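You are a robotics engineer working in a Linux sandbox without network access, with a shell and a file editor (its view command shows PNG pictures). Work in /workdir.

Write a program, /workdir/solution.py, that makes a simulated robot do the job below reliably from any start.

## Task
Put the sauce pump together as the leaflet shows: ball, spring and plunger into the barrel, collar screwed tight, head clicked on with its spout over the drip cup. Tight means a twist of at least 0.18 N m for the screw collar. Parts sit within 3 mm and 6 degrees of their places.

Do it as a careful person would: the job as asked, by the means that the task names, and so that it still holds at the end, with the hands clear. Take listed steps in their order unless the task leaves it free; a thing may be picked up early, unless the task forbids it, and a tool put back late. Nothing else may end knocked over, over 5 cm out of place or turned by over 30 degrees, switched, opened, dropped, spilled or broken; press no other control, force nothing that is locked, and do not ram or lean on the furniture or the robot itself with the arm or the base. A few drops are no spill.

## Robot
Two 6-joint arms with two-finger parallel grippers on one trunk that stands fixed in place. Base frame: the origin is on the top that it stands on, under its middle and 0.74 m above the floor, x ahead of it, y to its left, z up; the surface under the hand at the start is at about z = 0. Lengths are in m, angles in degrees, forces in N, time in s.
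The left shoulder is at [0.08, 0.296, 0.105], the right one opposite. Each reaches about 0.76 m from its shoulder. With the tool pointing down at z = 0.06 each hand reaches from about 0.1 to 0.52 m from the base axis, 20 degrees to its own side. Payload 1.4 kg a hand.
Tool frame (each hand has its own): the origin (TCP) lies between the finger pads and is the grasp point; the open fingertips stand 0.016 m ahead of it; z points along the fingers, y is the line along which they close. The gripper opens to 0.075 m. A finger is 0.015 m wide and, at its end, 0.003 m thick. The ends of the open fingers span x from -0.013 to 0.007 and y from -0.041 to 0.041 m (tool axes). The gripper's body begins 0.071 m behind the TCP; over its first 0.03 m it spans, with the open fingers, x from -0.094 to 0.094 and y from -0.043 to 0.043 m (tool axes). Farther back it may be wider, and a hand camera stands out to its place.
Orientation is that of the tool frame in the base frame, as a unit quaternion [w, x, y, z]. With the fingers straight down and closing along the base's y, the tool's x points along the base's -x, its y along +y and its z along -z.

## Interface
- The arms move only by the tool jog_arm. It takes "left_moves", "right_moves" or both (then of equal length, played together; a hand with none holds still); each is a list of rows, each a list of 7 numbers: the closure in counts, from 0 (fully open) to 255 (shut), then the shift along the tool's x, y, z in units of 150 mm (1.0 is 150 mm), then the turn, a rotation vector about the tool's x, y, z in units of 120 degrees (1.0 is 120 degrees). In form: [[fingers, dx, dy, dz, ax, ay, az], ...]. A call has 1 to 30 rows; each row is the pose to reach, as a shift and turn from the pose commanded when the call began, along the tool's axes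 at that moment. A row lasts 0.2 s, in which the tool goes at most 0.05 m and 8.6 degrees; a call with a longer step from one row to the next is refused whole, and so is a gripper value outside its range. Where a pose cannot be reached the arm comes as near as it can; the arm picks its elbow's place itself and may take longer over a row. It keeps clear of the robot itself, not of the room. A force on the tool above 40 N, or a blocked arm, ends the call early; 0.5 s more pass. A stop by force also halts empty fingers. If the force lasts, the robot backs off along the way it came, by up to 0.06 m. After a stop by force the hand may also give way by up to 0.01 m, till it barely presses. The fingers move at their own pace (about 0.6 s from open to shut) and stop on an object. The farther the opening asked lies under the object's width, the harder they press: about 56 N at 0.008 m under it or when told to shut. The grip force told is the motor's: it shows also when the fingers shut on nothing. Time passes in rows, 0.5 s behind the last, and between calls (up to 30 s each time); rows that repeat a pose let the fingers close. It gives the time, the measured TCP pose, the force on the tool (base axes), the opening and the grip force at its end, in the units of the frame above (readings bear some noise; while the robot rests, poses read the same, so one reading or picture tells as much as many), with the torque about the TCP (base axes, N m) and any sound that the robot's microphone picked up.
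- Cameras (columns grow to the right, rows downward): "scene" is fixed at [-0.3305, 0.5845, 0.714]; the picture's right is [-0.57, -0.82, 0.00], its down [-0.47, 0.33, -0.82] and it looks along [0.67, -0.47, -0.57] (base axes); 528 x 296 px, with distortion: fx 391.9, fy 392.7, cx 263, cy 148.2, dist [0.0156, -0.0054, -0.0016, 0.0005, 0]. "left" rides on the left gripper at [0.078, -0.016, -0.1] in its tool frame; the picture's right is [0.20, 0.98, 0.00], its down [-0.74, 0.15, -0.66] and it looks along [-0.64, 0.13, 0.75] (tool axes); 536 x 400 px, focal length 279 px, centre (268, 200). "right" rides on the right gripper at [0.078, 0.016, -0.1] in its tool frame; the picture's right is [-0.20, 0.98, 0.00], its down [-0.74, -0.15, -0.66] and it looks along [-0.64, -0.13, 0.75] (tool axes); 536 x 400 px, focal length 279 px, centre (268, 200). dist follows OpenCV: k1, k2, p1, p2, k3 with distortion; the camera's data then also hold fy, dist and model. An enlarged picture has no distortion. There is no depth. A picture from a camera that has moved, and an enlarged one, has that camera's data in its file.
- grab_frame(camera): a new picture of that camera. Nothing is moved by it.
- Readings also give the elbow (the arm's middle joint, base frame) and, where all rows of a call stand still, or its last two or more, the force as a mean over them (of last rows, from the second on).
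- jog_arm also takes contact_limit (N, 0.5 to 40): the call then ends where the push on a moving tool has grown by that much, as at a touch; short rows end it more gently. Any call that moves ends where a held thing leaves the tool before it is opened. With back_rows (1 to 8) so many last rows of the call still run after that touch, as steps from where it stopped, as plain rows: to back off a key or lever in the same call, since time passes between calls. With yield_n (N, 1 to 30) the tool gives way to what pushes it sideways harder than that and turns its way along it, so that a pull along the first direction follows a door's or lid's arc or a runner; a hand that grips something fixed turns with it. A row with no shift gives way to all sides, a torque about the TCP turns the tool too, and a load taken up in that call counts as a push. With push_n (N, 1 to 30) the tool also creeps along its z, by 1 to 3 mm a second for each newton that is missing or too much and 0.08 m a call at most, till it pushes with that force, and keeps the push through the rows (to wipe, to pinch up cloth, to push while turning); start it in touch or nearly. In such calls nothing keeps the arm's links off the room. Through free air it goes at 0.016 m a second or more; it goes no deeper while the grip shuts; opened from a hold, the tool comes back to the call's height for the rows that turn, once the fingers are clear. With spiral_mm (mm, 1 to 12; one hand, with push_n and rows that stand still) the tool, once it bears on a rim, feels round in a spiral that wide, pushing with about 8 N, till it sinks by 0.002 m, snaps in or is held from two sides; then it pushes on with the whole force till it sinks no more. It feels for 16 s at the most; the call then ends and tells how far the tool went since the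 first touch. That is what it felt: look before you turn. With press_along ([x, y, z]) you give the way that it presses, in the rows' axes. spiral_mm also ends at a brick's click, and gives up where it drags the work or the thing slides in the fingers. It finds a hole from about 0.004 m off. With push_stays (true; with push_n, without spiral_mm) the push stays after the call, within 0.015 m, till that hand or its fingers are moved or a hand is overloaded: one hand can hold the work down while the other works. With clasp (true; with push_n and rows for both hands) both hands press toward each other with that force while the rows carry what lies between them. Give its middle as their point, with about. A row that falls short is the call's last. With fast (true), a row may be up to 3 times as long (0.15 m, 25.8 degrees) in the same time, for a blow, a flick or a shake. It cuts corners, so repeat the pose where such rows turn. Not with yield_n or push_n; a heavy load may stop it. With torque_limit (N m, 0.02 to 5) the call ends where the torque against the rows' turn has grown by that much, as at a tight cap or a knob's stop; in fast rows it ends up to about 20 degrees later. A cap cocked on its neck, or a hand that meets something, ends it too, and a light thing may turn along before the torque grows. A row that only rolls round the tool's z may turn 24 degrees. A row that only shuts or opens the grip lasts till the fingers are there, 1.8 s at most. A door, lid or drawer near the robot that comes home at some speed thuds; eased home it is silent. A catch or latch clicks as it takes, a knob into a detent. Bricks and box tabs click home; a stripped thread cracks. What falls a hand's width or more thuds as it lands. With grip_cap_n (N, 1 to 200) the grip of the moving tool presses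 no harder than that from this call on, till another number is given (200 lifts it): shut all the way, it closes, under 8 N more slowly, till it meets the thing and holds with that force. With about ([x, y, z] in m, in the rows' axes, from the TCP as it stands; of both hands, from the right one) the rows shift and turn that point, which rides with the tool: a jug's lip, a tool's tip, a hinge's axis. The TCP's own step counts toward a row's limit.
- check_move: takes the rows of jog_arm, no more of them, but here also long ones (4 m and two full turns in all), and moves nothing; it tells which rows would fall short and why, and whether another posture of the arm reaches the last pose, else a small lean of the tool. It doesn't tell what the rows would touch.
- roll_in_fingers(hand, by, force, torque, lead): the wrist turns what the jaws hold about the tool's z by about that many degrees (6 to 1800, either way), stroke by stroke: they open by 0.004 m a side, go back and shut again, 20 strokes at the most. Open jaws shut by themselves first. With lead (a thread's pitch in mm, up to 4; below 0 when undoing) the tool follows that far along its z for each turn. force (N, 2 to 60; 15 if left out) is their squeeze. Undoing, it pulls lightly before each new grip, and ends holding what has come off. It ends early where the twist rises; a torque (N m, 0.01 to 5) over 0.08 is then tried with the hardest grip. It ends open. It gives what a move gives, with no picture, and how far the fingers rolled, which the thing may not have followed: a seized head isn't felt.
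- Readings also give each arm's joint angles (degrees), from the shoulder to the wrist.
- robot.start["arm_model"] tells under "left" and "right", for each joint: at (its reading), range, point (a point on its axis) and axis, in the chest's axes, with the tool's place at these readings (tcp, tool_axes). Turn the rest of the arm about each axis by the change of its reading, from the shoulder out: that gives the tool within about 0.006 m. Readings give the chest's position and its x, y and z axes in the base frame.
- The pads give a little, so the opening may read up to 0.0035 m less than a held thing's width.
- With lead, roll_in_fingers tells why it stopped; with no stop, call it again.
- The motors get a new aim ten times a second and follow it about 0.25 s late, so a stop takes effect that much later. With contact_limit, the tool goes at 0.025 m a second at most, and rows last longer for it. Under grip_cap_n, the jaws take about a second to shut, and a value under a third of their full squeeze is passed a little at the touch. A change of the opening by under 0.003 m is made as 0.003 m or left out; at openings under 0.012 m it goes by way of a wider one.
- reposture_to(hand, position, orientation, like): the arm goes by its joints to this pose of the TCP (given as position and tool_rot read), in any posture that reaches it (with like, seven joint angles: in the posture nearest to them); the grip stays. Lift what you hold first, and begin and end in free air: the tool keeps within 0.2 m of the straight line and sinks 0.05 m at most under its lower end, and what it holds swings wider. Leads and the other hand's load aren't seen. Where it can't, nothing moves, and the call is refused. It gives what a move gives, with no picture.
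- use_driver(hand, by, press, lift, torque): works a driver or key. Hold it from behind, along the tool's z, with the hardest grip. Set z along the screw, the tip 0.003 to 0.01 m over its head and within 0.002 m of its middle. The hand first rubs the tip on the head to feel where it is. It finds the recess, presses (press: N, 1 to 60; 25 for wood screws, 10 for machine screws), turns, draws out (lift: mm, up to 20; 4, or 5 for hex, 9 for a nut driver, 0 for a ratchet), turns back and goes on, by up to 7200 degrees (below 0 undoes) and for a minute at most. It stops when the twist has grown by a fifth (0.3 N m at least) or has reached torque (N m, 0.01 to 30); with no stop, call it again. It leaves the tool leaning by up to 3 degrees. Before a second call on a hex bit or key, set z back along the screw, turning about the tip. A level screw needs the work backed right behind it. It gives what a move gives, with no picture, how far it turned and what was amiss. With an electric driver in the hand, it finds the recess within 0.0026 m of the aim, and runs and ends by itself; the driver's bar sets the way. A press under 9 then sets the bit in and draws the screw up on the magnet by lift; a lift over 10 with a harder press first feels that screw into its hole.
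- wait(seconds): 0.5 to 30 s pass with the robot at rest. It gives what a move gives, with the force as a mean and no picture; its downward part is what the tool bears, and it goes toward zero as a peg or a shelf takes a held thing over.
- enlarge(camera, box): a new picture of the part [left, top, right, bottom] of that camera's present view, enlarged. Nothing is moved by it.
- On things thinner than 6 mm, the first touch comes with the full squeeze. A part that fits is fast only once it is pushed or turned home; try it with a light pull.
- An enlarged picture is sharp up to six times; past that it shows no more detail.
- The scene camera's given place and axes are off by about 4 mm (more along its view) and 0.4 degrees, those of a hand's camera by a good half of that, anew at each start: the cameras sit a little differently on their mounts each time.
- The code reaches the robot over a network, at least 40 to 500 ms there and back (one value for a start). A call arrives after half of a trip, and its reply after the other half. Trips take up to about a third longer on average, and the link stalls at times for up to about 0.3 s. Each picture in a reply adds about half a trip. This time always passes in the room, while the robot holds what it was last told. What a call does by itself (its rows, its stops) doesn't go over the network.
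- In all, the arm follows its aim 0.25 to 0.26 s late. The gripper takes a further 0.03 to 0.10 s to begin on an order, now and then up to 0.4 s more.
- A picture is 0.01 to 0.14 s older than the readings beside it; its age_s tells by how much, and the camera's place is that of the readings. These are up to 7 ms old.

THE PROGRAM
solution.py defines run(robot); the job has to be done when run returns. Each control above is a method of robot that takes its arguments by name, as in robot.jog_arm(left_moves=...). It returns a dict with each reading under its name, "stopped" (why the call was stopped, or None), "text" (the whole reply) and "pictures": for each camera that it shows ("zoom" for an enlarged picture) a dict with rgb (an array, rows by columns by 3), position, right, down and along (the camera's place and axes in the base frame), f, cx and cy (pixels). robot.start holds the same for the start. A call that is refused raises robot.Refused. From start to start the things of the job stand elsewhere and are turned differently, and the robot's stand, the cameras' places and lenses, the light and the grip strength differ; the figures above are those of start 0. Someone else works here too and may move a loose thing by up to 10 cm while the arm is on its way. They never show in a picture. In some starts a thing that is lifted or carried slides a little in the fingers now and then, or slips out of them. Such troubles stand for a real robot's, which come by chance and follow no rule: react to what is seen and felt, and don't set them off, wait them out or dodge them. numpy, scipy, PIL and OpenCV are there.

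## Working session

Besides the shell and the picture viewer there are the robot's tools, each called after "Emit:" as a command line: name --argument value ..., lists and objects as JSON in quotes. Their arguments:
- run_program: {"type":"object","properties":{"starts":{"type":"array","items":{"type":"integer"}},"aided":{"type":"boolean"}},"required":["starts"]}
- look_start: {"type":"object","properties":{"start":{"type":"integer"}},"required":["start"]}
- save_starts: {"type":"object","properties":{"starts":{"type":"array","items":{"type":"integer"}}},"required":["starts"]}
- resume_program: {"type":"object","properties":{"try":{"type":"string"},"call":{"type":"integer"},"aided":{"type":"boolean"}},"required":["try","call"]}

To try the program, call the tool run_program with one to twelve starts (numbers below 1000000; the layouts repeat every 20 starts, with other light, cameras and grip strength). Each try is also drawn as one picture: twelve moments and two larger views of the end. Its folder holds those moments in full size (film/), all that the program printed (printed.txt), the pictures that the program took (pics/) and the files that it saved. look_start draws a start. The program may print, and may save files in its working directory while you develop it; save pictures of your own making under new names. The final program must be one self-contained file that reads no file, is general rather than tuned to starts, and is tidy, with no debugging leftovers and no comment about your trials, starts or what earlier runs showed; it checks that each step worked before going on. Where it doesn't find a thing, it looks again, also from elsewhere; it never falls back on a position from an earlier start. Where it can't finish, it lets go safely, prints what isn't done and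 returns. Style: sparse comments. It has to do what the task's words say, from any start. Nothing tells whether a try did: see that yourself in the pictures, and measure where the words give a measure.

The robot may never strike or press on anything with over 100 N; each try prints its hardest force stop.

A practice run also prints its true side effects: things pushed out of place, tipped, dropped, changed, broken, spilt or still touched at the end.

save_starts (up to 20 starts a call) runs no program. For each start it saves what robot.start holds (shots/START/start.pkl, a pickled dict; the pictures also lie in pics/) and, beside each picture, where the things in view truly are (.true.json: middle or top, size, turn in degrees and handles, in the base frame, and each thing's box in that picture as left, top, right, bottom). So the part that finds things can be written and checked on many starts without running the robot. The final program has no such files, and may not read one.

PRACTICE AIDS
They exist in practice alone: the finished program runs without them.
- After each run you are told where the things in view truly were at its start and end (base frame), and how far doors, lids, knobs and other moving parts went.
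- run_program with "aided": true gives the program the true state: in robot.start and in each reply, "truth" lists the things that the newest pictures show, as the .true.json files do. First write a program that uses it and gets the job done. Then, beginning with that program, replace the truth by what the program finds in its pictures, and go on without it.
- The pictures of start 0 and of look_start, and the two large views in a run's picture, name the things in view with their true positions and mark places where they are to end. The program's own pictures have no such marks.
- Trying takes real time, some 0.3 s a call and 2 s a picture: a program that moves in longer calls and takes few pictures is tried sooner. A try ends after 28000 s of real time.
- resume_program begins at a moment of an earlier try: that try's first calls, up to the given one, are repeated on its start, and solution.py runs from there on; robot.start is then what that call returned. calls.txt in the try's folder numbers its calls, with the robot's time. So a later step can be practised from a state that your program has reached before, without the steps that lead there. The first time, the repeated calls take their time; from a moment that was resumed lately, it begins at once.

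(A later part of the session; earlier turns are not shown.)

```bash
cd /workdir; ls; wc src/*.py; cat src/a_geom.py src/b_shapes.py
```

```text
base.py
build.py
dev.py
e3.py
kin.py
mont.py
old
pics
runs
sheet.py
shots
solution.py
src
start0
u1.py
u10.py
u11.py
u12.py
u2.py
u3.py
u4.py
u5.py
u6.py
u7.py
u8.py
u9.py
v
vis0.py
x1.py
  168   774  5127 src/a_geom.py
  269  1504 12004 src/b_shapes.py
  201  1330 10731 src/c_vision.py
  106   565  5222 src/d_model.py
  222  1381 11521 src/e_scene.py
   84   443  3755 src/f_arm.py
  164   975  7168 src/g_plan.py
 1214  6972 55528 total
"""Puts the sauce pump together, guided by the two hand cameras.

Edge models of the parts are fitted to the pictures; the same fit calibrates the arms.
Lengths are in metres and angles in radians, except that shapes are drawn up in millimetres.
"""
import itertools
from functools import lru_cache

import cv2
import numpy as np
from numpy.linalg import inv, norm
from scipy.spatial import ConvexHull
from scipy.spatial.transform import Rotation

MM = 0.001
DEG = np.pi / 180
UP = np.array([0.0, 0.0, 1.0])


class Setback(Exception):
    """A step that did not work out."""


# ---------------------------------------------------------------- geometry

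def unit(v):
    return v / (norm(v, axis=-1, keepdims=True) + 1e-12)


def rot(vector):
    return Rotation.from_rotvec(np.array(vector, float)).as_matrix()


def rx(a):
    c, s = np.cos(a), np.sin(a)
    return np.array([[1, 0, 0], [0, c, -s], [0, s, c]])


def ry(a):
    c, s = np.cos(a), np.sin(a)
    return np.array([[c, 0, s], [0, 1, 0], [-s, 0, c]])


def rz(a):
    c, s = np.cos(a), np.sin(a)
    return np.array([[c, -s, 0], [s, c, 0], [0, 0, 1]])


def pose(R=np.eye(3), p=(0, 0, 0)):
    T = np.zeros(np.shape(R)[:-2] + (4, 4))
    T[..., :3, :3], T[..., :3, 3], T[..., 3, 3] = R, p, 1
    return T


def shift(*p):
    return pose(p=p)


def apply(T, points):
    return np.asarray(points) @ T[:3, :3].T + T[:3, 3]


def twisted(T, step):
    """T shifted by step[:3] and turned about its own origin by step[3:], both in base axes."""
    return pose(rot(step[..., 3:]) @ T[..., :3, :3], T[..., :3, 3] + step[..., :3])


def between(A, B):
    """The step for which twisted(A, step) is B."""
    return np.r_[B[:3, 3] - A[:3, 3], Rotation.from_matrix(B[:3, :3] @ A[:3, :3].T).as_rotvec()]


def about(point, R):
    return pose(R, point - R @ point)


def spread(level, height, tilt, yaw):
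    """Standard deviations of a step, from millimetres and degrees."""
    return np.array([level * MM, level * MM, height * MM, tilt * DEG, tilt * DEG, yaw * DEG])


def swing(a, b):
    """The smallest rotation that takes direction a to direction b."""
    axis = np.cross(a, b)
    return rot(unit(axis) * np.arctan2(norm(axis), np.dot(a, b)))


def lean(T):
    return np.arccos(np.clip(T[2, 2], -1, 1))


def heading(v):
    return np.arctan2(v[1], v[0])


def wrap(angle, period=2 * np.pi):
    return (angle + period / 2) % period - period / 2


def line(A, B, length=0.02, angle=6 * DEG):
    step = between(A, B)
    n = int(max(1, np.ceil(norm(step[:3]) / length), np.ceil(norm(step[3:]) / angle)))
    return [twisted(A, step * i / n) for i in range(1, n + 1)]


# ---------------------------------------------------------------- kinematics

SIDE = {"left": 1, "right": -1}
SHOULDER = {hand: np.array([0.06, 0.3 * side, 0.105]) for hand, side in SIDE.items()}
LOWEST = np.array([-148, -88, -88, -88, -88, -118]) * DEG
HIGHEST = np.array([173, 118, 85, 88, 88, 118]) * DEG
LINKS = [(rz, 2, (0, 0, 0)), (ry, 1, (0.02, 0, 0)), (ry, 1, (0, 0, 0.264)),
         (ry, 1, (0.245, 0, 0.06)), (rz, 2, (0.074, 0, 0)), (rx, 0, (0, 0, 0))]
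MASSES = [(0, (0, 0, 0)), (1.4, (0, 0, 0.13)), (1.0, (0.12, 0, 0.05)),
          (0.45, (0.06, 0, 0)), (0.4, (0.03, 0, 0)), (0.7, (0.08, 0, 0))]
TOOL = pose(ry(90 * DEG), (0.1663, 0, -0.044))


def frames(hand, q):
    """The frames of the six links and of the tool."""
    T, found = pose(p=SHOULDER[hand]), []
    for (turn, _, offset), angle in zip(LINKS, q):
        T = T @ pose(turn(angle), offset)
        found.append(T)
    return found + [T @ TOOL]


def forward(hand, q):
    return frames(hand, q)[-1]


def joints_for(hand, T):
    """The joint angles that reach the tool pose T, or None."""
    R = T[:3, :3] @ TOOL[:3, :3].T
    wrist = T[:3, 3] - R @ TOOL[:3, 3] - SHOULDER[hand]
    M = rz(-heading(wrist)) @ R
    pitch = np.arctan2(-M[2, 0], M[0, 0])
    out = np.hypot(*wrist[:2]) - 0.02 - 0.074 * np.cos(pitch)
    up = wrist[2] + 0.074 * np.sin(pitch)
    a, b, d = 0.264, np.hypot(0.245, 0.06), np.hypot(out, up)
    if not a - b < d < a + b:
        return None
    shoulder = np.arctan2(out, up) - np.arccos((a * a + d * d - b * b) / (2 * a * d))
    elbow = np.pi - np.arccos((a * a + b * b - d * d) / (2 * a * b)) - np.arctan2(0.245, 0.06)
    return np.array([heading(wrist), shoulder, elbow, pitch - shoulder - elbow,
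                     np.arcsin(np.clip(M[1, 0], -1, 1)), np.arctan2(-M[1, 2], M[1, 1])])


def joint_room(q):
    return -1 if q is None else min((q - LOWEST).min(), (HIGHEST - q).min())


def jacobian(links, point):
    """The step of a point on the hand for a turn of each joint."""
    axes = np.array([T[:3, axis] for T, (_, axis, _) in zip(links, LINKS)])
    return np.r_[np.cross(axes, point - np.array(links)[:6, :3, 3]).T, axes.T]


def gravity_torques(links):
    return sum(9.81 * mass * jacobian(links, apply(links[i], centre))[2] * (np.arange(6) <= i)
               for i, (mass, centre) in enumerate(MASSES))


def pointing(azimuth, tilt):
    """Fingers down, then swung by tilt toward the azimuth; they close level."""
    return rz(azimuth) @ ry(np.pi - tilt)


# ---------------------------------------------------------------- shapes

class Solid:
    """A convex body."""

    def __init__(self, corners, opaque):
        hull = ConvexHull(corners)
        self.corners, self.faces, self.opaque = corners[hull.vertices], corners[hull.simplices], opaque
        self.planes = np.unique(hull.equations.round(6), axis=0)
        self.middle = (corners.min(0) + corners.max(0)) / 2
        self.radius = norm(corners - self.middle, axis=1).max()

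    def distance(self, points):
        return (points @ self.planes[:, :3].T + self.planes[:, 3]).max(1)

    def hides(self, eye, rays, margin):
        slope = rays @ self.planes[:, :3].T + 1e-12
        t = (margin - self.planes[:, :3] @ eye - self.planes[:, 3]) / slope
        return np.where(slope < 0, t, 0).max(1, initial=0) < np.where(slope > 0, t, 1).min(1, initial=1)

    def surface(self, spacing):
        points = [self.corners]
        for face in self.faces:
            n = int(norm(face - np.roll(face, 1, 0), axis=1).max() / spacing * 2) + 1
            points.append(np.array([(i, j, n - i - j) for i in range(n + 1) for j in range(n + 1 - i)]) @ face / n)
        points = np.vstack(points)
        _, first = np.unique((points / spacing).round(), axis=0, return_index=True)
        return points[first]


def circle(radius, z, count=24, at=(0, 0)):
    a = np.arange(count) * 2 * np.pi / count
    return np.c_[at[0] + radius * np.cos(a), at[1] + radius * np.sin(a), np.full(count, z)]


class Shape:
    """Edges to look for, coloured spots and convex solids.

    An edge sample holds a point, a direction, a radius (for the outline of something round)
    and whether it can be expected to show from any side.
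    """
    SPACING = 1.0

    def __init__(self, colour=None):
        self.edges, self.solids, self.colour = np.zeros((0, 8)), [], colour
        self.spots = np.zeros((0, 3))

    def curve(self, points, radius=0, plain=True):
        points = np.array(points, float)
        run = np.r_[0, np.cumsum(norm(np.diff(points, axis=0), axis=1))]
        at = np.linspace(0, run[-1], int(run[-1] / self.SPACING) + 2)
        points = np.stack([np.interp(at, run, c) for c in points.T], 1) * MM
        for r in {radius, -radius}:
            tail = np.tile([r * MM, plain], (len(at) - 1, 1))
            samples = np.c_[(points[1:] + points[:-1]) / 2, unit(np.diff(points, axis=0)), tail]
            self.edges = np.vstack([self.edges, samples])
        return self

    def loop(self, points, plain=True):
        return self.curve([*points, points[0]], 0, plain)

    def ring(self, radius, z, at=(0, 0), plain=True):
        return self.loop(circle(radius, z, 96, at), plain)

    def rectangle(self, x, y, z, plain=True):
        return self.loop([(x[0], y[0], z), (x[1], y[0], z), (x[1], y[1], z), (x[0], y[1], z)], plain)

    def solid(self, corners, opaque=True):
        self.solids.append(Solid(np.array(corners, float) * MM, opaque))
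        return self

    def block(self, x, y, z, opaque=True):
        return self.solid(list(itertools.product(x, y, z)), opaque)

    def bar(self, a, b, radius, opaque=True, sides=24):
        rim = circle(radius, 0, sides) @ swing(UP, unit(np.subtract(b, a) + 1e-6)).T
        return self.solid(np.vstack([rim + a, rim + b]), opaque)

    def box(self, x, y, z):
        for corner in itertools.product(x, y):
            self.curve([(*corner, z[0]), (*corner, z[1])], plain=False)
        return self.rectangle(x, y, z[1]).rectangle(x, y, z[0], plain=False).block(x, y, z)

    def rod(self, a, b, radius, opaque=True):
        return self.curve([a, b], radius).bar(a, b, radius, opaque)

    def drum(self, radius, z, at=(0, 0), bevel=0, opaque=True):
        self.curve([(*at, z[0]), (*at, z[1] - bevel)], radius).ring(radius, z[0], at, plain=False)
        for drop in (0, bevel) if bevel > 2 else (bevel / 3,):
            self.ring(radius - bevel + drop, z[1] - drop, at)
        levels = [(radius, z[0]), (radius, z[1] - bevel), (radius - bevel, z[1])]
        return self.solid(np.vstack([circle(r, h, at=at) for r, h in levels]), opaque)

    def paint(self, points):
        self.spots = np.vstack([self.spots, np.array(points) * MM])
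        return self

    def finish(self, spacing=4):
        self.edges = self.edges[np.argsort(np.arange(len(self.edges)) * 0.618034 % 1)]
        self.plain = self.edges[self.edges[:, 7] > 0].astype(np.float32)
        self.corners = np.vstack([s.corners for s in self.solids])
        self.skin = np.vstack([s.surface(spacing * MM) for s in self.solids])
        self.middle = (self.corners.min(0) + self.corners.max(0)) / 2
        self.radius = norm(self.corners - self.middle, axis=1).max()
        return self


BOARD_HALF, BOARD_TOP = np.array([85, 115]) * MM, 9 * MM
SEAT = np.array([0, -101, 8]) * MM
RACK_HOLES = {"barrel": np.array([42, 60.5, 11]) * MM, "plunger": np.array([-42, 60.5, 21]) * MM}
BALL_REST = np.array([0, 80, 20]) * MM


def board_shape():
    grid = list(itertools.product((-75, -25, 25, 75), (-105, -35, 35, 105), (9,)))
    return Shape("wood").box((-85, 85), (-115, 115), (0, 9)).paint(grid)


def jar_shape():
    half = (-55.5, 55.5)
    jar = Shape("dark").box((-62, 62), (-137.4, 61.4), (0, 11.7)).ring(23, 11.7, (0, -101))
    jar.rectangle(half, half, 108).rectangle(half, half, 100, plain=False).block(half, half, (11.7, 108), False)
    return jar.paint(list(itertools.product((-50, 0, 50), (-128, -70, -30, 40), (11.7,))))


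def lid_shape():
    lid = Shape("dark").box((-57, 57), (-57, 57), (9.3, 12)).block((-51, 51), (-51, 51), (0, 9))
    lid.drum(19.7, (12, 34)).ring(15.8, 34)
    return lid.paint(list(itertools.product((-48, -20, 20, 48), (-48, -20, 20, 48), (12,))))


def spring_shape():
    turns = np.linspace(0, 11, 400)
    height = np.interp(turns, (0, 1, 10, 11), (1, 2.8, 57.2, 59))
    coil = np.c_[10 * np.cos(2 * np.pi * turns), 10 * np.sin(2 * np.pi * turns), height]
    spring = Shape("busy").curve(coil, 0.95).bar((0, 0, 0), (0, 0, 60), 11, opaque=False)
    return spring.paint([(0, 0, z) for z in range(4, 60, 4)])


def ball_shape():
    ball = Shape()
    for a in np.arange(12) * 15 * DEG:
        for axis in np.eye(3):
            d = rot(axis * a) @ np.roll(axis, 1) * 0.1
            ball.curve([(0, 0, 7) - d, (0, 0, 7) + d], 7)
    return ball.solid(np.vstack([circle(6.9 * np.sin(a), 7 + 6.9 * np.cos(a), 12) for a in np.arange(7) * 30 * DEG]))


def head_shape():
    head = Shape("orange").drum(15.8, (0, 17.6)).drum(18.9, (17.6, 28), bevel=1.5)
    head.rod((0, -19, 19.5), (0, -93, 19.5), 4).rod((0, -102, 12), (0, -102, 4), 4)
    return head.bar((0, -93, 19.5), (0, -102, 12), 4).paint(np.vstack([circle(13, 28, 10), circle(4, 28, 3)]))


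def leaflet_shape():
    face = [(-210, 0, 0), (210, 0, 0), (210, 134, 265), (-210, 134, 265)]
    spots = [(x, z * 134 / 265, z) for x in (-203, 203) for z in range(10, 260, 30)] + [(x, 3, 6) for x in range(-180, 200, 30)]
    return Shape("paper").loop(face).solid(face + [(-210, 193, 0), (210, 193, 0)]).paint(spots)


@lru_cache(None)
def shape_of(name):
    return {
        "left board": lambda: board_shape().box((-75, 75), (35.5, 85.5), (9, 39))
        .ring(16, 39, (42, 60.5)).ring(12.4, 39, (-42, 60.5)),
        "right board": lambda: board_shape().box((-11.8, 11.8), (68.2, 91.8), (9, 21.3))
        .drum(7, (9, 31), (-48, 80), bevel=2),
        "leaflet": leaflet_shape,
        "jar": jar_shape,
        "lid": lid_shape,
        "barrel": lambda: Shape().drum(15, (0, 105), opaque=False).drum(19.5, (105, 119), bevel=0.7).ring(13.6, 119),
        "ball": ball_shape,
        "spring": spring_shape,
        "plunger": lambda: Shape("blue").drum(10, (0, 21.4)).drum(11.5, (21.4, 29)).drum(6, (29, 99))
        .drum(4.5, (99, 113), bevel=2).paint(circle(9, 29, 8)),
        "collar": lambda: Shape("teal").drum(25.8, (0, 36), bevel=2.8).ring(6.7, 36).paint(circle(17, 36, 12)),
        "ring": lambda: Shape("red").drum(12.9, (0, 12)).ring(6.5, 12).paint(circle(10, 12, 12)),
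        "head": head_shape,
        "cup": lambda: Shape().drum(21.3, (0, 9.5)).drum(26, (13.7, 30.2)).ring(24.7, 30.2, plain=False),
    }[name]().finish(10 if name in ("left board", "right board", "leaflet", "jar") else 4)


# The camera's side of a finger and its slanted far side; y counts outward from the pad.
FINGER_EDGE = np.array([(7.7, 22.7, -53.2), (7.9, 6.3, -14.4), (7.8, 1.4, 12.9)])
FINGER_BACK = np.array([(2.5, -0.4, 13.8), (-3.3, -0.7, 12.5), (-15.8, -0.7, -1.5),
                        (-30, 0, -17.7), (-47.5, 1, -37.7)])


@lru_cache(None)
def finger_shape(side):
    tip = [(7, 0, 16), (7, 3, 16), (-4, 0, 16), (-4, 3, 16), (-14, 0, 3), (-14, 3, 3),
           (8, 0, -14), (8, 6.5, -14), (-27, 0, -14), (-27, 5, -14)]
    root = tip[6:] + [(8, 0, -60), (8, 23, -60), (8, 23, -53), (-68, 0, -60), (-68, 14, -60), (-30, 23, -60)]
    flip = np.array([1, side, 1])
    finger = Shape().solid(tip * flip).solid(root * flip).curve(FINGER_EDGE * flip).curve(FINGER_BACK * flip)
    if side < 0:
        finger.block((-30, 8), (-26, 37), (-69, -60)).block((-94, -30), (-26, 0), (-69, -60))
    else:
        finger.block((-30, 8), (0, 26), (-69, -60)).block((-94, -30), (-37, 26), (-69, -60))
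    return finger.finish(5)


@lru_cache(None)
def palm_shape(side):
    palm = Shape().block((-94, 8), (-45, 45), (-100, -69)).bar((-44, 0, -100), (-44, 0, -166), 33, sides=12)
    camera = np.array(list(itertools.product((-18, 18), (-18, 18), (-26, 2)))) @ ry(-41 * DEG).T
    palm.solid(camera + (78.4, -16.2 * side, -100.5), opaque=False)
    return palm.bar((-14, 0, -128), (80, -16 * side, -122), 14, opaque=False, sides=8).finish(10)


@lru_cache(None)
def link_shape(index):
    bars = {0: [((0, 0, -105), (0, 0, 35), 56)],
            1: [((0, 0, 0), (0, 0, 264), 32), ((0, -42, 264), (0, 42, 264), 36)],
            2: [((0, 0, 0), (45, 0, 60), 32), ((45, 0, 60), (245, 0, 60), 28), ((245, -42, 60), (245, 42, 60), 34)],
            3: [((0, 0, 0), (74, 0, 0), 34), ((74, 0, -35), (74, 0, 75), 34)]}[index]
    link = Shape()
    for a, b, radius in bars:
        link.bar(a, b, radius, sides=10)
    return link.finish(20)


def hand_bodies(hand, tool, width):
    fingers = [(finger_shape(side), tool @ shift(0, side * width / 2, 0)) for side in (1, -1)]
    return fingers + [(palm_shape(SIDE[hand]), tool)]


def link_bodies(links):
    return [(link_shape(i), T) for i, T in enumerate(links[:4])]


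def skin_of(bodies):
    return np.vstack([apply(T, shape.skin) for shape, T in bodies])


def hidden(eye, points, bodies, margin):
    """Which of the points lie behind one of the (shape, pose) bodies."""
    result = np.zeros(len(points), bool)
    for shape, T in bodies:
        back = inv(T)
        origin = apply(back, eye)
        rays = (points - eye) @ T[:3, :3]
        lengths = norm(rays, axis=1) + 1e-9
        for solid in shape.solids:
            if solid.opaque:
                offset = solid.middle - origin
                along = np.clip(rays @ offset / lengths, 0, lengths)
                near = offset @ offset - 2 * along * (rays @ offset) / lengths + along ** 2 < (solid.radius + 0.003) ** 2
                near &= ~result
                result[near] = solid.hides(origin, rays[near], margin)
    return result


def gap(points, bodies, far=0.03):
    """The least distance from the points to the bodies, up to far."""
    least = far
    low, high = points.min(0), points.max(0)
    for shape, T in bodies:
        middle = apply(T, shape.middle)
        if norm(np.maximum(0, np.maximum(low - middle, middle - high))) < shape.radius + least:
            local = (points - T[:3, 3]) @ T[:3, :3]
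            squares = (local * local).sum(1)
            for solid in shape.solids:
                near = squares - 2 * local @ solid.middle < (solid.radius + far) ** 2 - solid.middle @ solid.middle
                if near.any():
                    least = min(least, solid.distance(local[near]).min())
    return least
```

```bash
cd /workdir; cat src/c_vision.py src/d_model.py
```

```text
# ---------------------------------------------------------------- pictures

def ramp(x, low, high):
    return np.clip((x - low) / (high - low), 0, 1)


class Image:
    """One picture of a shot, as log brightness relative to the table's grey."""
    DIRECTIONS = 8

    def __init__(self, shot, picture):
        self.shot, self.f = shot, float(picture["f"])
        self.centre = np.array([picture["cx"], picture["cy"]]) - 0.5
        self.rgb = np.asarray(picture["rgb"])
        self.size = np.array(self.rgb.shape[1::-1])
        self.log = cv2.GaussianBlur(np.log(self.rgb.astype(np.float32) + 25), (0, 0), 0.7)
        self.cache = {}

    def project(self, points):
        local = (points - self.shot.camera[:3, 3]) @ self.shot.camera[:3, :3]
        return self.centre + self.f * local[..., :2] / np.maximum(local[..., 2:], 1e-3)

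    def contains(self, points, border=4):
        pixels = self.project(points)
        return ((pixels > border) & (pixels < self.size - 1 - border)).all(-1)

    def rays(self, cell):
        u, v = np.meshgrid(*(np.arange(cell / 2, n, cell) - c for n, c in zip(self.size, self.centre + 0.5)))
        return np.dstack([u / self.f, v / self.f, np.ones_like(u)]) @ self.shot.camera[:3, :3].T

    def open_view(self):
        """1 where the robot does not block the view."""
        if "open" not in self.cache:
            rays, eye = self.rays(4), self.shot.camera[:3, 3]
            blocked = hidden(eye, eye + 0.6 * rays.reshape(-1, 3), self.shot.robot_bodies(), 2 * MM)
            blocked = cv2.dilate(blocked.reshape(rays.shape[:2]).astype(np.uint8), np.ones((2, 2)))
            self.cache["open"] = 1 - cv2.resize(blocked, tuple(self.size), interpolation=cv2.INTER_NEAREST)
        return self.cache["open"]

    def edge_strength(self):
        gx, gy = (cv2.Sobel(self.log, cv2.CV_32F, *order, scale=0.25) for order in ((1, 0), (0, 1)))
        gx, gy = (np.dstack([g.mean(2), 2 * (g - g.mean(2, keepdims=True))]) for g in (gx, gy))
        xx, yy, xy = (gx * gx).sum(2), (gy * gy).sum(2), (gx * gy).sum(2)
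        power = np.hypot(xx - yy, 2 * xy)
        return power / (power + 0.07 ** 2), np.arctan2(2 * xy, xx - yy) / 2 + np.pi / 2

    def colour_share(self, colour):
        r, g, b = (self.log - self.shot.arm.grey).transpose(2, 0, 1)
        if colour == "busy":
            return ramp(cv2.GaussianBlur(self.edge_strength()[0], (0, 0), 2.5), 0.25, 0.7) * ramp(abs(r - g), 0.4, 0.25)
        return {"wood": ramp(r - b, 0.15, 0.35) * ramp(r - g, 0.5, 0.35),
                "paper": ramp(r - b, 0.03, 0.12) * ramp(g, -0.3, -0.1),
                "dark": ramp(g, -0.15, -0.55) * ramp(abs(r - g), 0.35, 0.2) * ramp(r - b, 0.4, 0.2),
                "blue": ramp(b - r, 0.35, 0.7) * ramp(b - g, 0.1, 0.3),
                "teal": ramp(g - r, 0.15, 0.4) * ramp(b - g, 0.35, 0.2),
                "red": ramp(r - g, 0.45, 0.75) * ramp(g - b, 0.35, 0.2),
                "orange": ramp(r - g, 0.25, 0.45) * ramp(g - b, 0.15, 0.35)}[colour]

    def layer(self, kind, level):
        """Evidence for edges by direction, or for a colour, in cells of 2**level pixels."""
        if (kind, level) not in self.cache:
            cell, free = 2 ** level, self.open_view()

            def shrink(a, pool):
                a = cv2.dilate(a, np.ones((cell, cell)), anchor=(0, 0)) if pool else cv2.blur(a, (cell, cell), anchor=(0, 0))
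                return a[::cell, ::cell]

            seen = shrink(free.astype(np.float32), False)
            if kind == "seen":
                layers = [seen]
            elif kind == "edges":
                strength, angle = self.edge_strength()
                layers = []
                for k in range(self.DIRECTIONS):
                    off = abs(wrap(angle - k * np.pi / self.DIRECTIONS, np.pi))
                    pooled = shrink((strength * free * ramp(off, 26 * DEG, 12 * DEG)).astype(np.float32), True)
                    pooled = cv2.GaussianBlur(pooled, (0, 0), 0.7) - 0.7 * cv2.GaussianBlur(pooled, (0, 0), 4)
                    layers.append(pooled * seen)
            else:
                layers = [shrink((self.colour_share(kind) * free).astype(np.float32), False) - 0.6 * seen]
            self.cache[kind, level] = np.pad(np.array(layers, np.float16), ((0, 0), (1, 1), (1, 1)))
        return self.cache[kind, level]

    def sample(self, kind, level, local, channel=0):
        layer, cell = self.layer(kind, level), 2 ** level
        scale = np.float32(self.f / cell) / np.maximum(local[:, 2], 0.01)
        u, v = (np.clip(local[:, i] * scale + np.float32((self.centre[i] + 0.5) / cell + 1), 0, layer.shape[2 - i] - 1)
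                for i in (0, 1))
        return layer[channel, v.astype(np.int32), u.astype(np.int32)].sum(1, dtype=np.float32)

    def evidence(self, shape, poses, blur, count):
        """For each pose: the sums of edge and of colour evidence, and of how much of each is in view."""
        T = (inv(self.shot.camera) @ poses).astype(np.float32)
        middle = T[:, :3, :3] @ shape.middle + T[:, :3, 3]
        slack = shape.radius + middle[:, 2:] * self.size / 2 / self.f
        off = middle[:, :2] - middle[:, 2:] * (self.size / 2 - self.centre) / self.f
        near = (abs(off) < slack).all(1) & (middle[:, 2] > 0.03) & (norm(middle, axis=1) < 0.48)
        sums = np.zeros((4, len(poses)), np.float32)
        if near.any():
            R, origin = T[near, :3, :3], T[near, :3, 3:]
            level = int(np.clip(np.log2(blur * self.f / np.median(middle[near, 2])).round(), 0, 5))
            edges = shape.plain[:count]
            P, D = R @ edges[:, :3].T + origin, R @ edges[:, 3:6].T
            side = np.cross(D, P, axis=1)
            P += side * (edges[:, 6] / (norm(side, axis=1, keepdims=True) + np.float32(1e-9)))
            direction = np.rint(np.arctan2(side[:, 0], -side[:, 1]) * np.float32(self.DIRECTIONS / np.pi))
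            sums[0, near] = self.sample("edges", level, P, direction.astype(np.int32) % self.DIRECTIONS) / len(edges)
            sums[1, near] = self.sample("seen", level, P) / len(edges)
            if len(shape.spots):
                P = R @ shape.spots.T.astype(np.float32) + origin
                sums[2, near] = self.sample(shape.colour, level, P) / len(shape.spots)
                sums[3, near] = self.sample("seen", level, P) / len(shape.spots)
        return sums

    def visible_edges(self, shape, T, bodies, robot):
        """The edge samples of a shape that this picture should show."""
        eye = self.shot.camera[:3, 3]
        spacing = max(5 * norm(apply(T, shape.middle) - eye) / self.f, 1.2 * MM)
        edges = shape.edges[:max(40, int(len(shape.edges) * Shape.SPACING * MM / spacing))]
        edges = edges[self.contains(outline(edges, T, eye)[0])]
        points = outline(edges, T, eye)[0]
        keep = ~hidden(eye, points, robot, 1.5 * MM)
        keep[keep] = ~hidden(eye, points[keep], bodies, -0.35 * MM)
        return edges[keep]

    def find_edges(self, edges, T, reach):
        """For each sample: its point, its normal, the way to the best edge nearby, its clarity, the pixel size."""
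        points, along, normal = outline(edges, T, self.shot.camera[:3, 3])
        pixel = 1e-4 / norm(self.project(points + 1e-4 * normal) - self.project(points), axis=1)
        pixel = np.maximum(pixel, 0.1 * MM)
        width = np.maximum(reach / pixel, 1.2)
        half = int(min(2.2 * width.max(), 60)) + 2
        steps = np.arange(-half - 2, half + 3)
        profile = 0
        for side in (-1.2, 0, 1.2):
            offsets = steps[:, None] * normal[:, None] + side * along[:, None]
            at = self.project(points[:, None] + offsets * pixel[:, None, None]).astype(np.float32)
            profile = profile + cv2.remap(self.log, at, None, cv2.INTER_LINEAR, borderMode=cv2.BORDER_REPLICATE) / 3
        slope = profile[:, 2:] - profile[:, :-2]
        grey = slope.mean(2, keepdims=True)
        strength = np.sqrt(grey[..., 0] ** 2 + 4 * ((slope - grey) ** 2).sum(2))
        inner, steps = strength[:, 1:-1], steps[2:-2]
        merit = ((inner >= strength[:, :-2]) & (inner >= strength[:, 2:])) * inner / (inner + 0.1)
        best = (merit * np.exp(-0.5 * (steps / width[:, None]) ** 2)).argmax(1)
        a, b, c = (strength[np.arange(len(best)), best + i] for i in range(3))
        way = steps[best] + np.clip(0.5 * (a - c) / np.minimum(a - 2 * b + c, -1e-6), -0.5, 0.5)
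        return points, normal, way * pixel, b * b / (b * b + 0.05 ** 2), pixel


def outline(edges, T, eye):
    """Points, directions and normals of edge samples as seen from the eye."""
    points, along = apply(T, edges[:, :3]), edges[:, 3:6] @ T[:3, :3].T
    normal = np.cross(along, points - eye)
    distance = norm(normal, axis=1, keepdims=True) + 1e-9
    normal, radius = normal / distance, edges[:, 6:7]
    return points + normal * radius / np.sqrt(np.maximum(1 - (radius / distance) ** 2, 0.5)), along, normal


class Shot:
    """What one hand's camera saw from one place."""
    DOUBT = spread(0.4, 0.4, 0.12, 0.12)

    def __init__(self, arm, other, picture):
        self.arm, self.q, self.width = arm, arm.q, arm.width
        self.other_bodies = other.bodies()
        axes = Rotation.from_matrix(np.c_[picture["right"], picture["down"], picture["along"]])
        self.reading = pose(axes.as_matrix(), picture["position"])
        self.residue = np.zeros(6)
        self.images = [Image(self, picture)]
        self.place()

    def place(self):
        self.camera = twisted(self.arm.true_camera(self.reading, self.q), self.residue)

    def tool(self):
        return self.camera @ inv(self.arm.mount)

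    def robot_bodies(self):
        return hand_bodies(self.arm.hand, self.tool(), self.width) + self.other_bodies


def likeness(images, shape, poses, blur, count=60):
    """How well each of the poses explains the images; poses may be a function of the image."""
    edges, edges_seen, colour, colour_seen = sum(
        image.evidence(shape, poses(image) if callable(poses) else poses, blur, count) for image in images)
    slack = 0.25 * min(len(images), 4)
    return edges / (edges_seen + slack) + 0.4 * colour / (colour_seen + slack)


def climb(merit, deviation, blurs, rng, count=300):
    """Cross-entropy search for the step with the greatest merit(steps, blur)."""
    mean, covariance = np.zeros(len(deviation)), np.diag(deviation ** 2)
    for blur in blurs:
        steps = rng.multivariate_normal(mean, covariance, count)
        steps[0] = mean
        merits = merit(steps, blur) - 0.002 * ((steps / deviation) ** 2).sum(1)
        elite = steps[np.argsort(-merits)[:count // 12]]
        mean, covariance = elite.mean(0), np.cov(elite.T) * 1.2 + 0.1 * covariance
    return mean


# ---------------------------------------------------------------- where the arms truly are

class ArmModel:
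    """Turns an arm's readings into true poses.

    The errors are a step of the camera, offsets and sag of the joints, and a step of the whole arm
    about the place where the tool starts.
    """
    DOUBT = np.r_[spread(1.2, 1.2, 0.3, 0.3), np.array([0.6, 0.8, 0.8, 3, 2.5, 2.5]) * DEG,
                  0.001, 0.002, 0.007, 0.012, spread(3, 3, 0.6, 0.3)]

    def __init__(self, hand, start):
        self.hand = hand
        self.errors, self.knowledge = np.zeros(len(self.DOUBT)), np.diag(self.DOUBT ** -2)
        self.expected = self.errors.copy()
        self.grey = np.full(3, np.log(180), np.float32)
        self.read(start)
        self.first_q, self.first_place = self.q, forward(hand, self.q)[:3, 3]
        picture = start["pictures"][hand]
        axes = Rotation.from_matrix(np.c_[picture["right"], picture["down"], picture["along"]])
        self.stated_mount = inv(self.reading) @ pose(axes.as_matrix(), picture["position"])
        self.mount = self.stated_mount.copy()
        self.refresh()

    def read(self, reply):
        w, x, y, z = reply[self.hand + "_tool_rot"]
        self.reading = pose(Rotation.from_quat([x, y, z, w]).as_matrix(), reply[self.hand + "_position"])
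        self.q = joints_for(self.hand, self.reading)
        self.width = reply[self.hand + "_gripper_width"]
        self.force = np.array(reply[self.hand + "_wrist_force"])
        self.torque = np.array(reply[self.hand + "_torque"])

    def footing(self, errors):
        first = forward(self.hand, self.first_q + errors[6:12])[:3, 3]
        return twisted(pose(p=self.first_place), errors[16:]) @ pose(p=-first)

    def true_camera(self, reading, q, errors=None):
        errors = self.errors if errors is None else errors
        links = frames(self.hand, q)
        bent = q + errors[6:12] - np.r_[0, errors[12:16], 0] * gravity_torques(links)
        tool = self.footing(errors) @ forward(self.hand, bent) @ inv(links[-1]) @ reading @ inv(self.stated_mount)
        return tool @ self.mount @ twisted(np.eye(4), errors[:6])

    def sensitivity(self, reading, q):
        base = self.true_camera(reading, q)
        nudges = self.errors + 1e-5 * np.eye(len(self.errors))
        return np.array([between(base, self.true_camera(reading, q, errors)) for errors in nudges]).T / 1e-5

    def tool(self):
        return self.true_camera(self.reading @ self.stated_mount, self.q) @ inv(self.mount)

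    def bodies(self):
        return hand_bodies(self.hand, self.tool(), self.width) + link_bodies(self.frames(self.q))

    def refresh(self):
        """Updates the quick model that planning uses."""
        sag = np.r_[0, self.errors[12:16], 0] * gravity_torques(frames(self.hand, self.q))
        self.offsets, self.foot = self.errors[6:12] - sag, self.footing(self.errors)
        self.unfoot = inv(self.foot)
        self.tip = inv(self.foot @ forward(self.hand, self.q + self.offsets)) @ self.tool()
        self.untip = inv(self.tip)

    def frames(self, q):
        links = self.foot @ np.array(frames(self.hand, q + self.offsets))
        links[-1] = links[-1] @ self.tip
        return links

    def joints(self, T):
        q = joints_for(self.hand, self.unfoot @ T @ self.untip)
        return None if q is None else q - self.offsets

    def fit_mount(self, shots):
        """Finds the camera's place on the hand from the outlines of the fingers."""
        for reach in np.array([4, 4, 3, 2, 1.5, 1, 0.7, 0.5]) * MM:
            rows = []
            for shot in shots:
                tool = shot.tool()
                for finger, T in hand_bodies(self.hand, tool, shot.width)[:2]:
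                    edges = finger.edges[:70]
                    edges = edges[shot.images[0].contains(apply(T, edges[:, :3]))]
                    _, normal, way, clarity, _ = shot.images[0].find_edges(edges, T, reach)
                    rows.append(np.c_[-normal @ tool[:3, :3], way, clarity])
            rows = np.vstack(rows)
            J, way, step = rows[:, :3], rows[:, 3], np.zeros(3)
            for _ in range(5):
                weight = rows[:, 4] / (1 + ((way - J @ step) / (reach / 3)) ** 2)
                step = np.linalg.solve((J.T * weight) @ J + np.eye(3), (J.T * weight) @ way)
            self.mount[:3, 3] += step

    def fit_grey(self, shots):
        """Takes the commonest colour on the bench as the table's grey."""
        colours = []
        for shot in shots:
            image, eye = shot.images[0], shot.camera[:3, 3]
            rays = image.rays(4)
            hits = eye - rays * eye[2] / np.minimum(rays[..., 2:], -1e-3)
            on_bench = (abs(hits[..., 0] - 0.3) < 0.25) & (abs(hits[..., 1]) < 0.55)
            colours.append(image.log[2::4, 2::4][on_bench & (image.open_view()[2::4, 2::4] > 0)])
        colours = np.vstack(colours)
        grey = np.median(colours[colours[:, 0] - colours[:, 2] < np.median(colours[:, 0] - colours[:, 2])], 0)
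        for _ in range(6):
            off = colours - grey
            grey = np.median(colours[(abs(off[:, 0] - off[:, 2]) < 0.07) & (abs(off[:, 1]) < 0.35)], 0)
        self.grey = grey.astype(np.float32)
```

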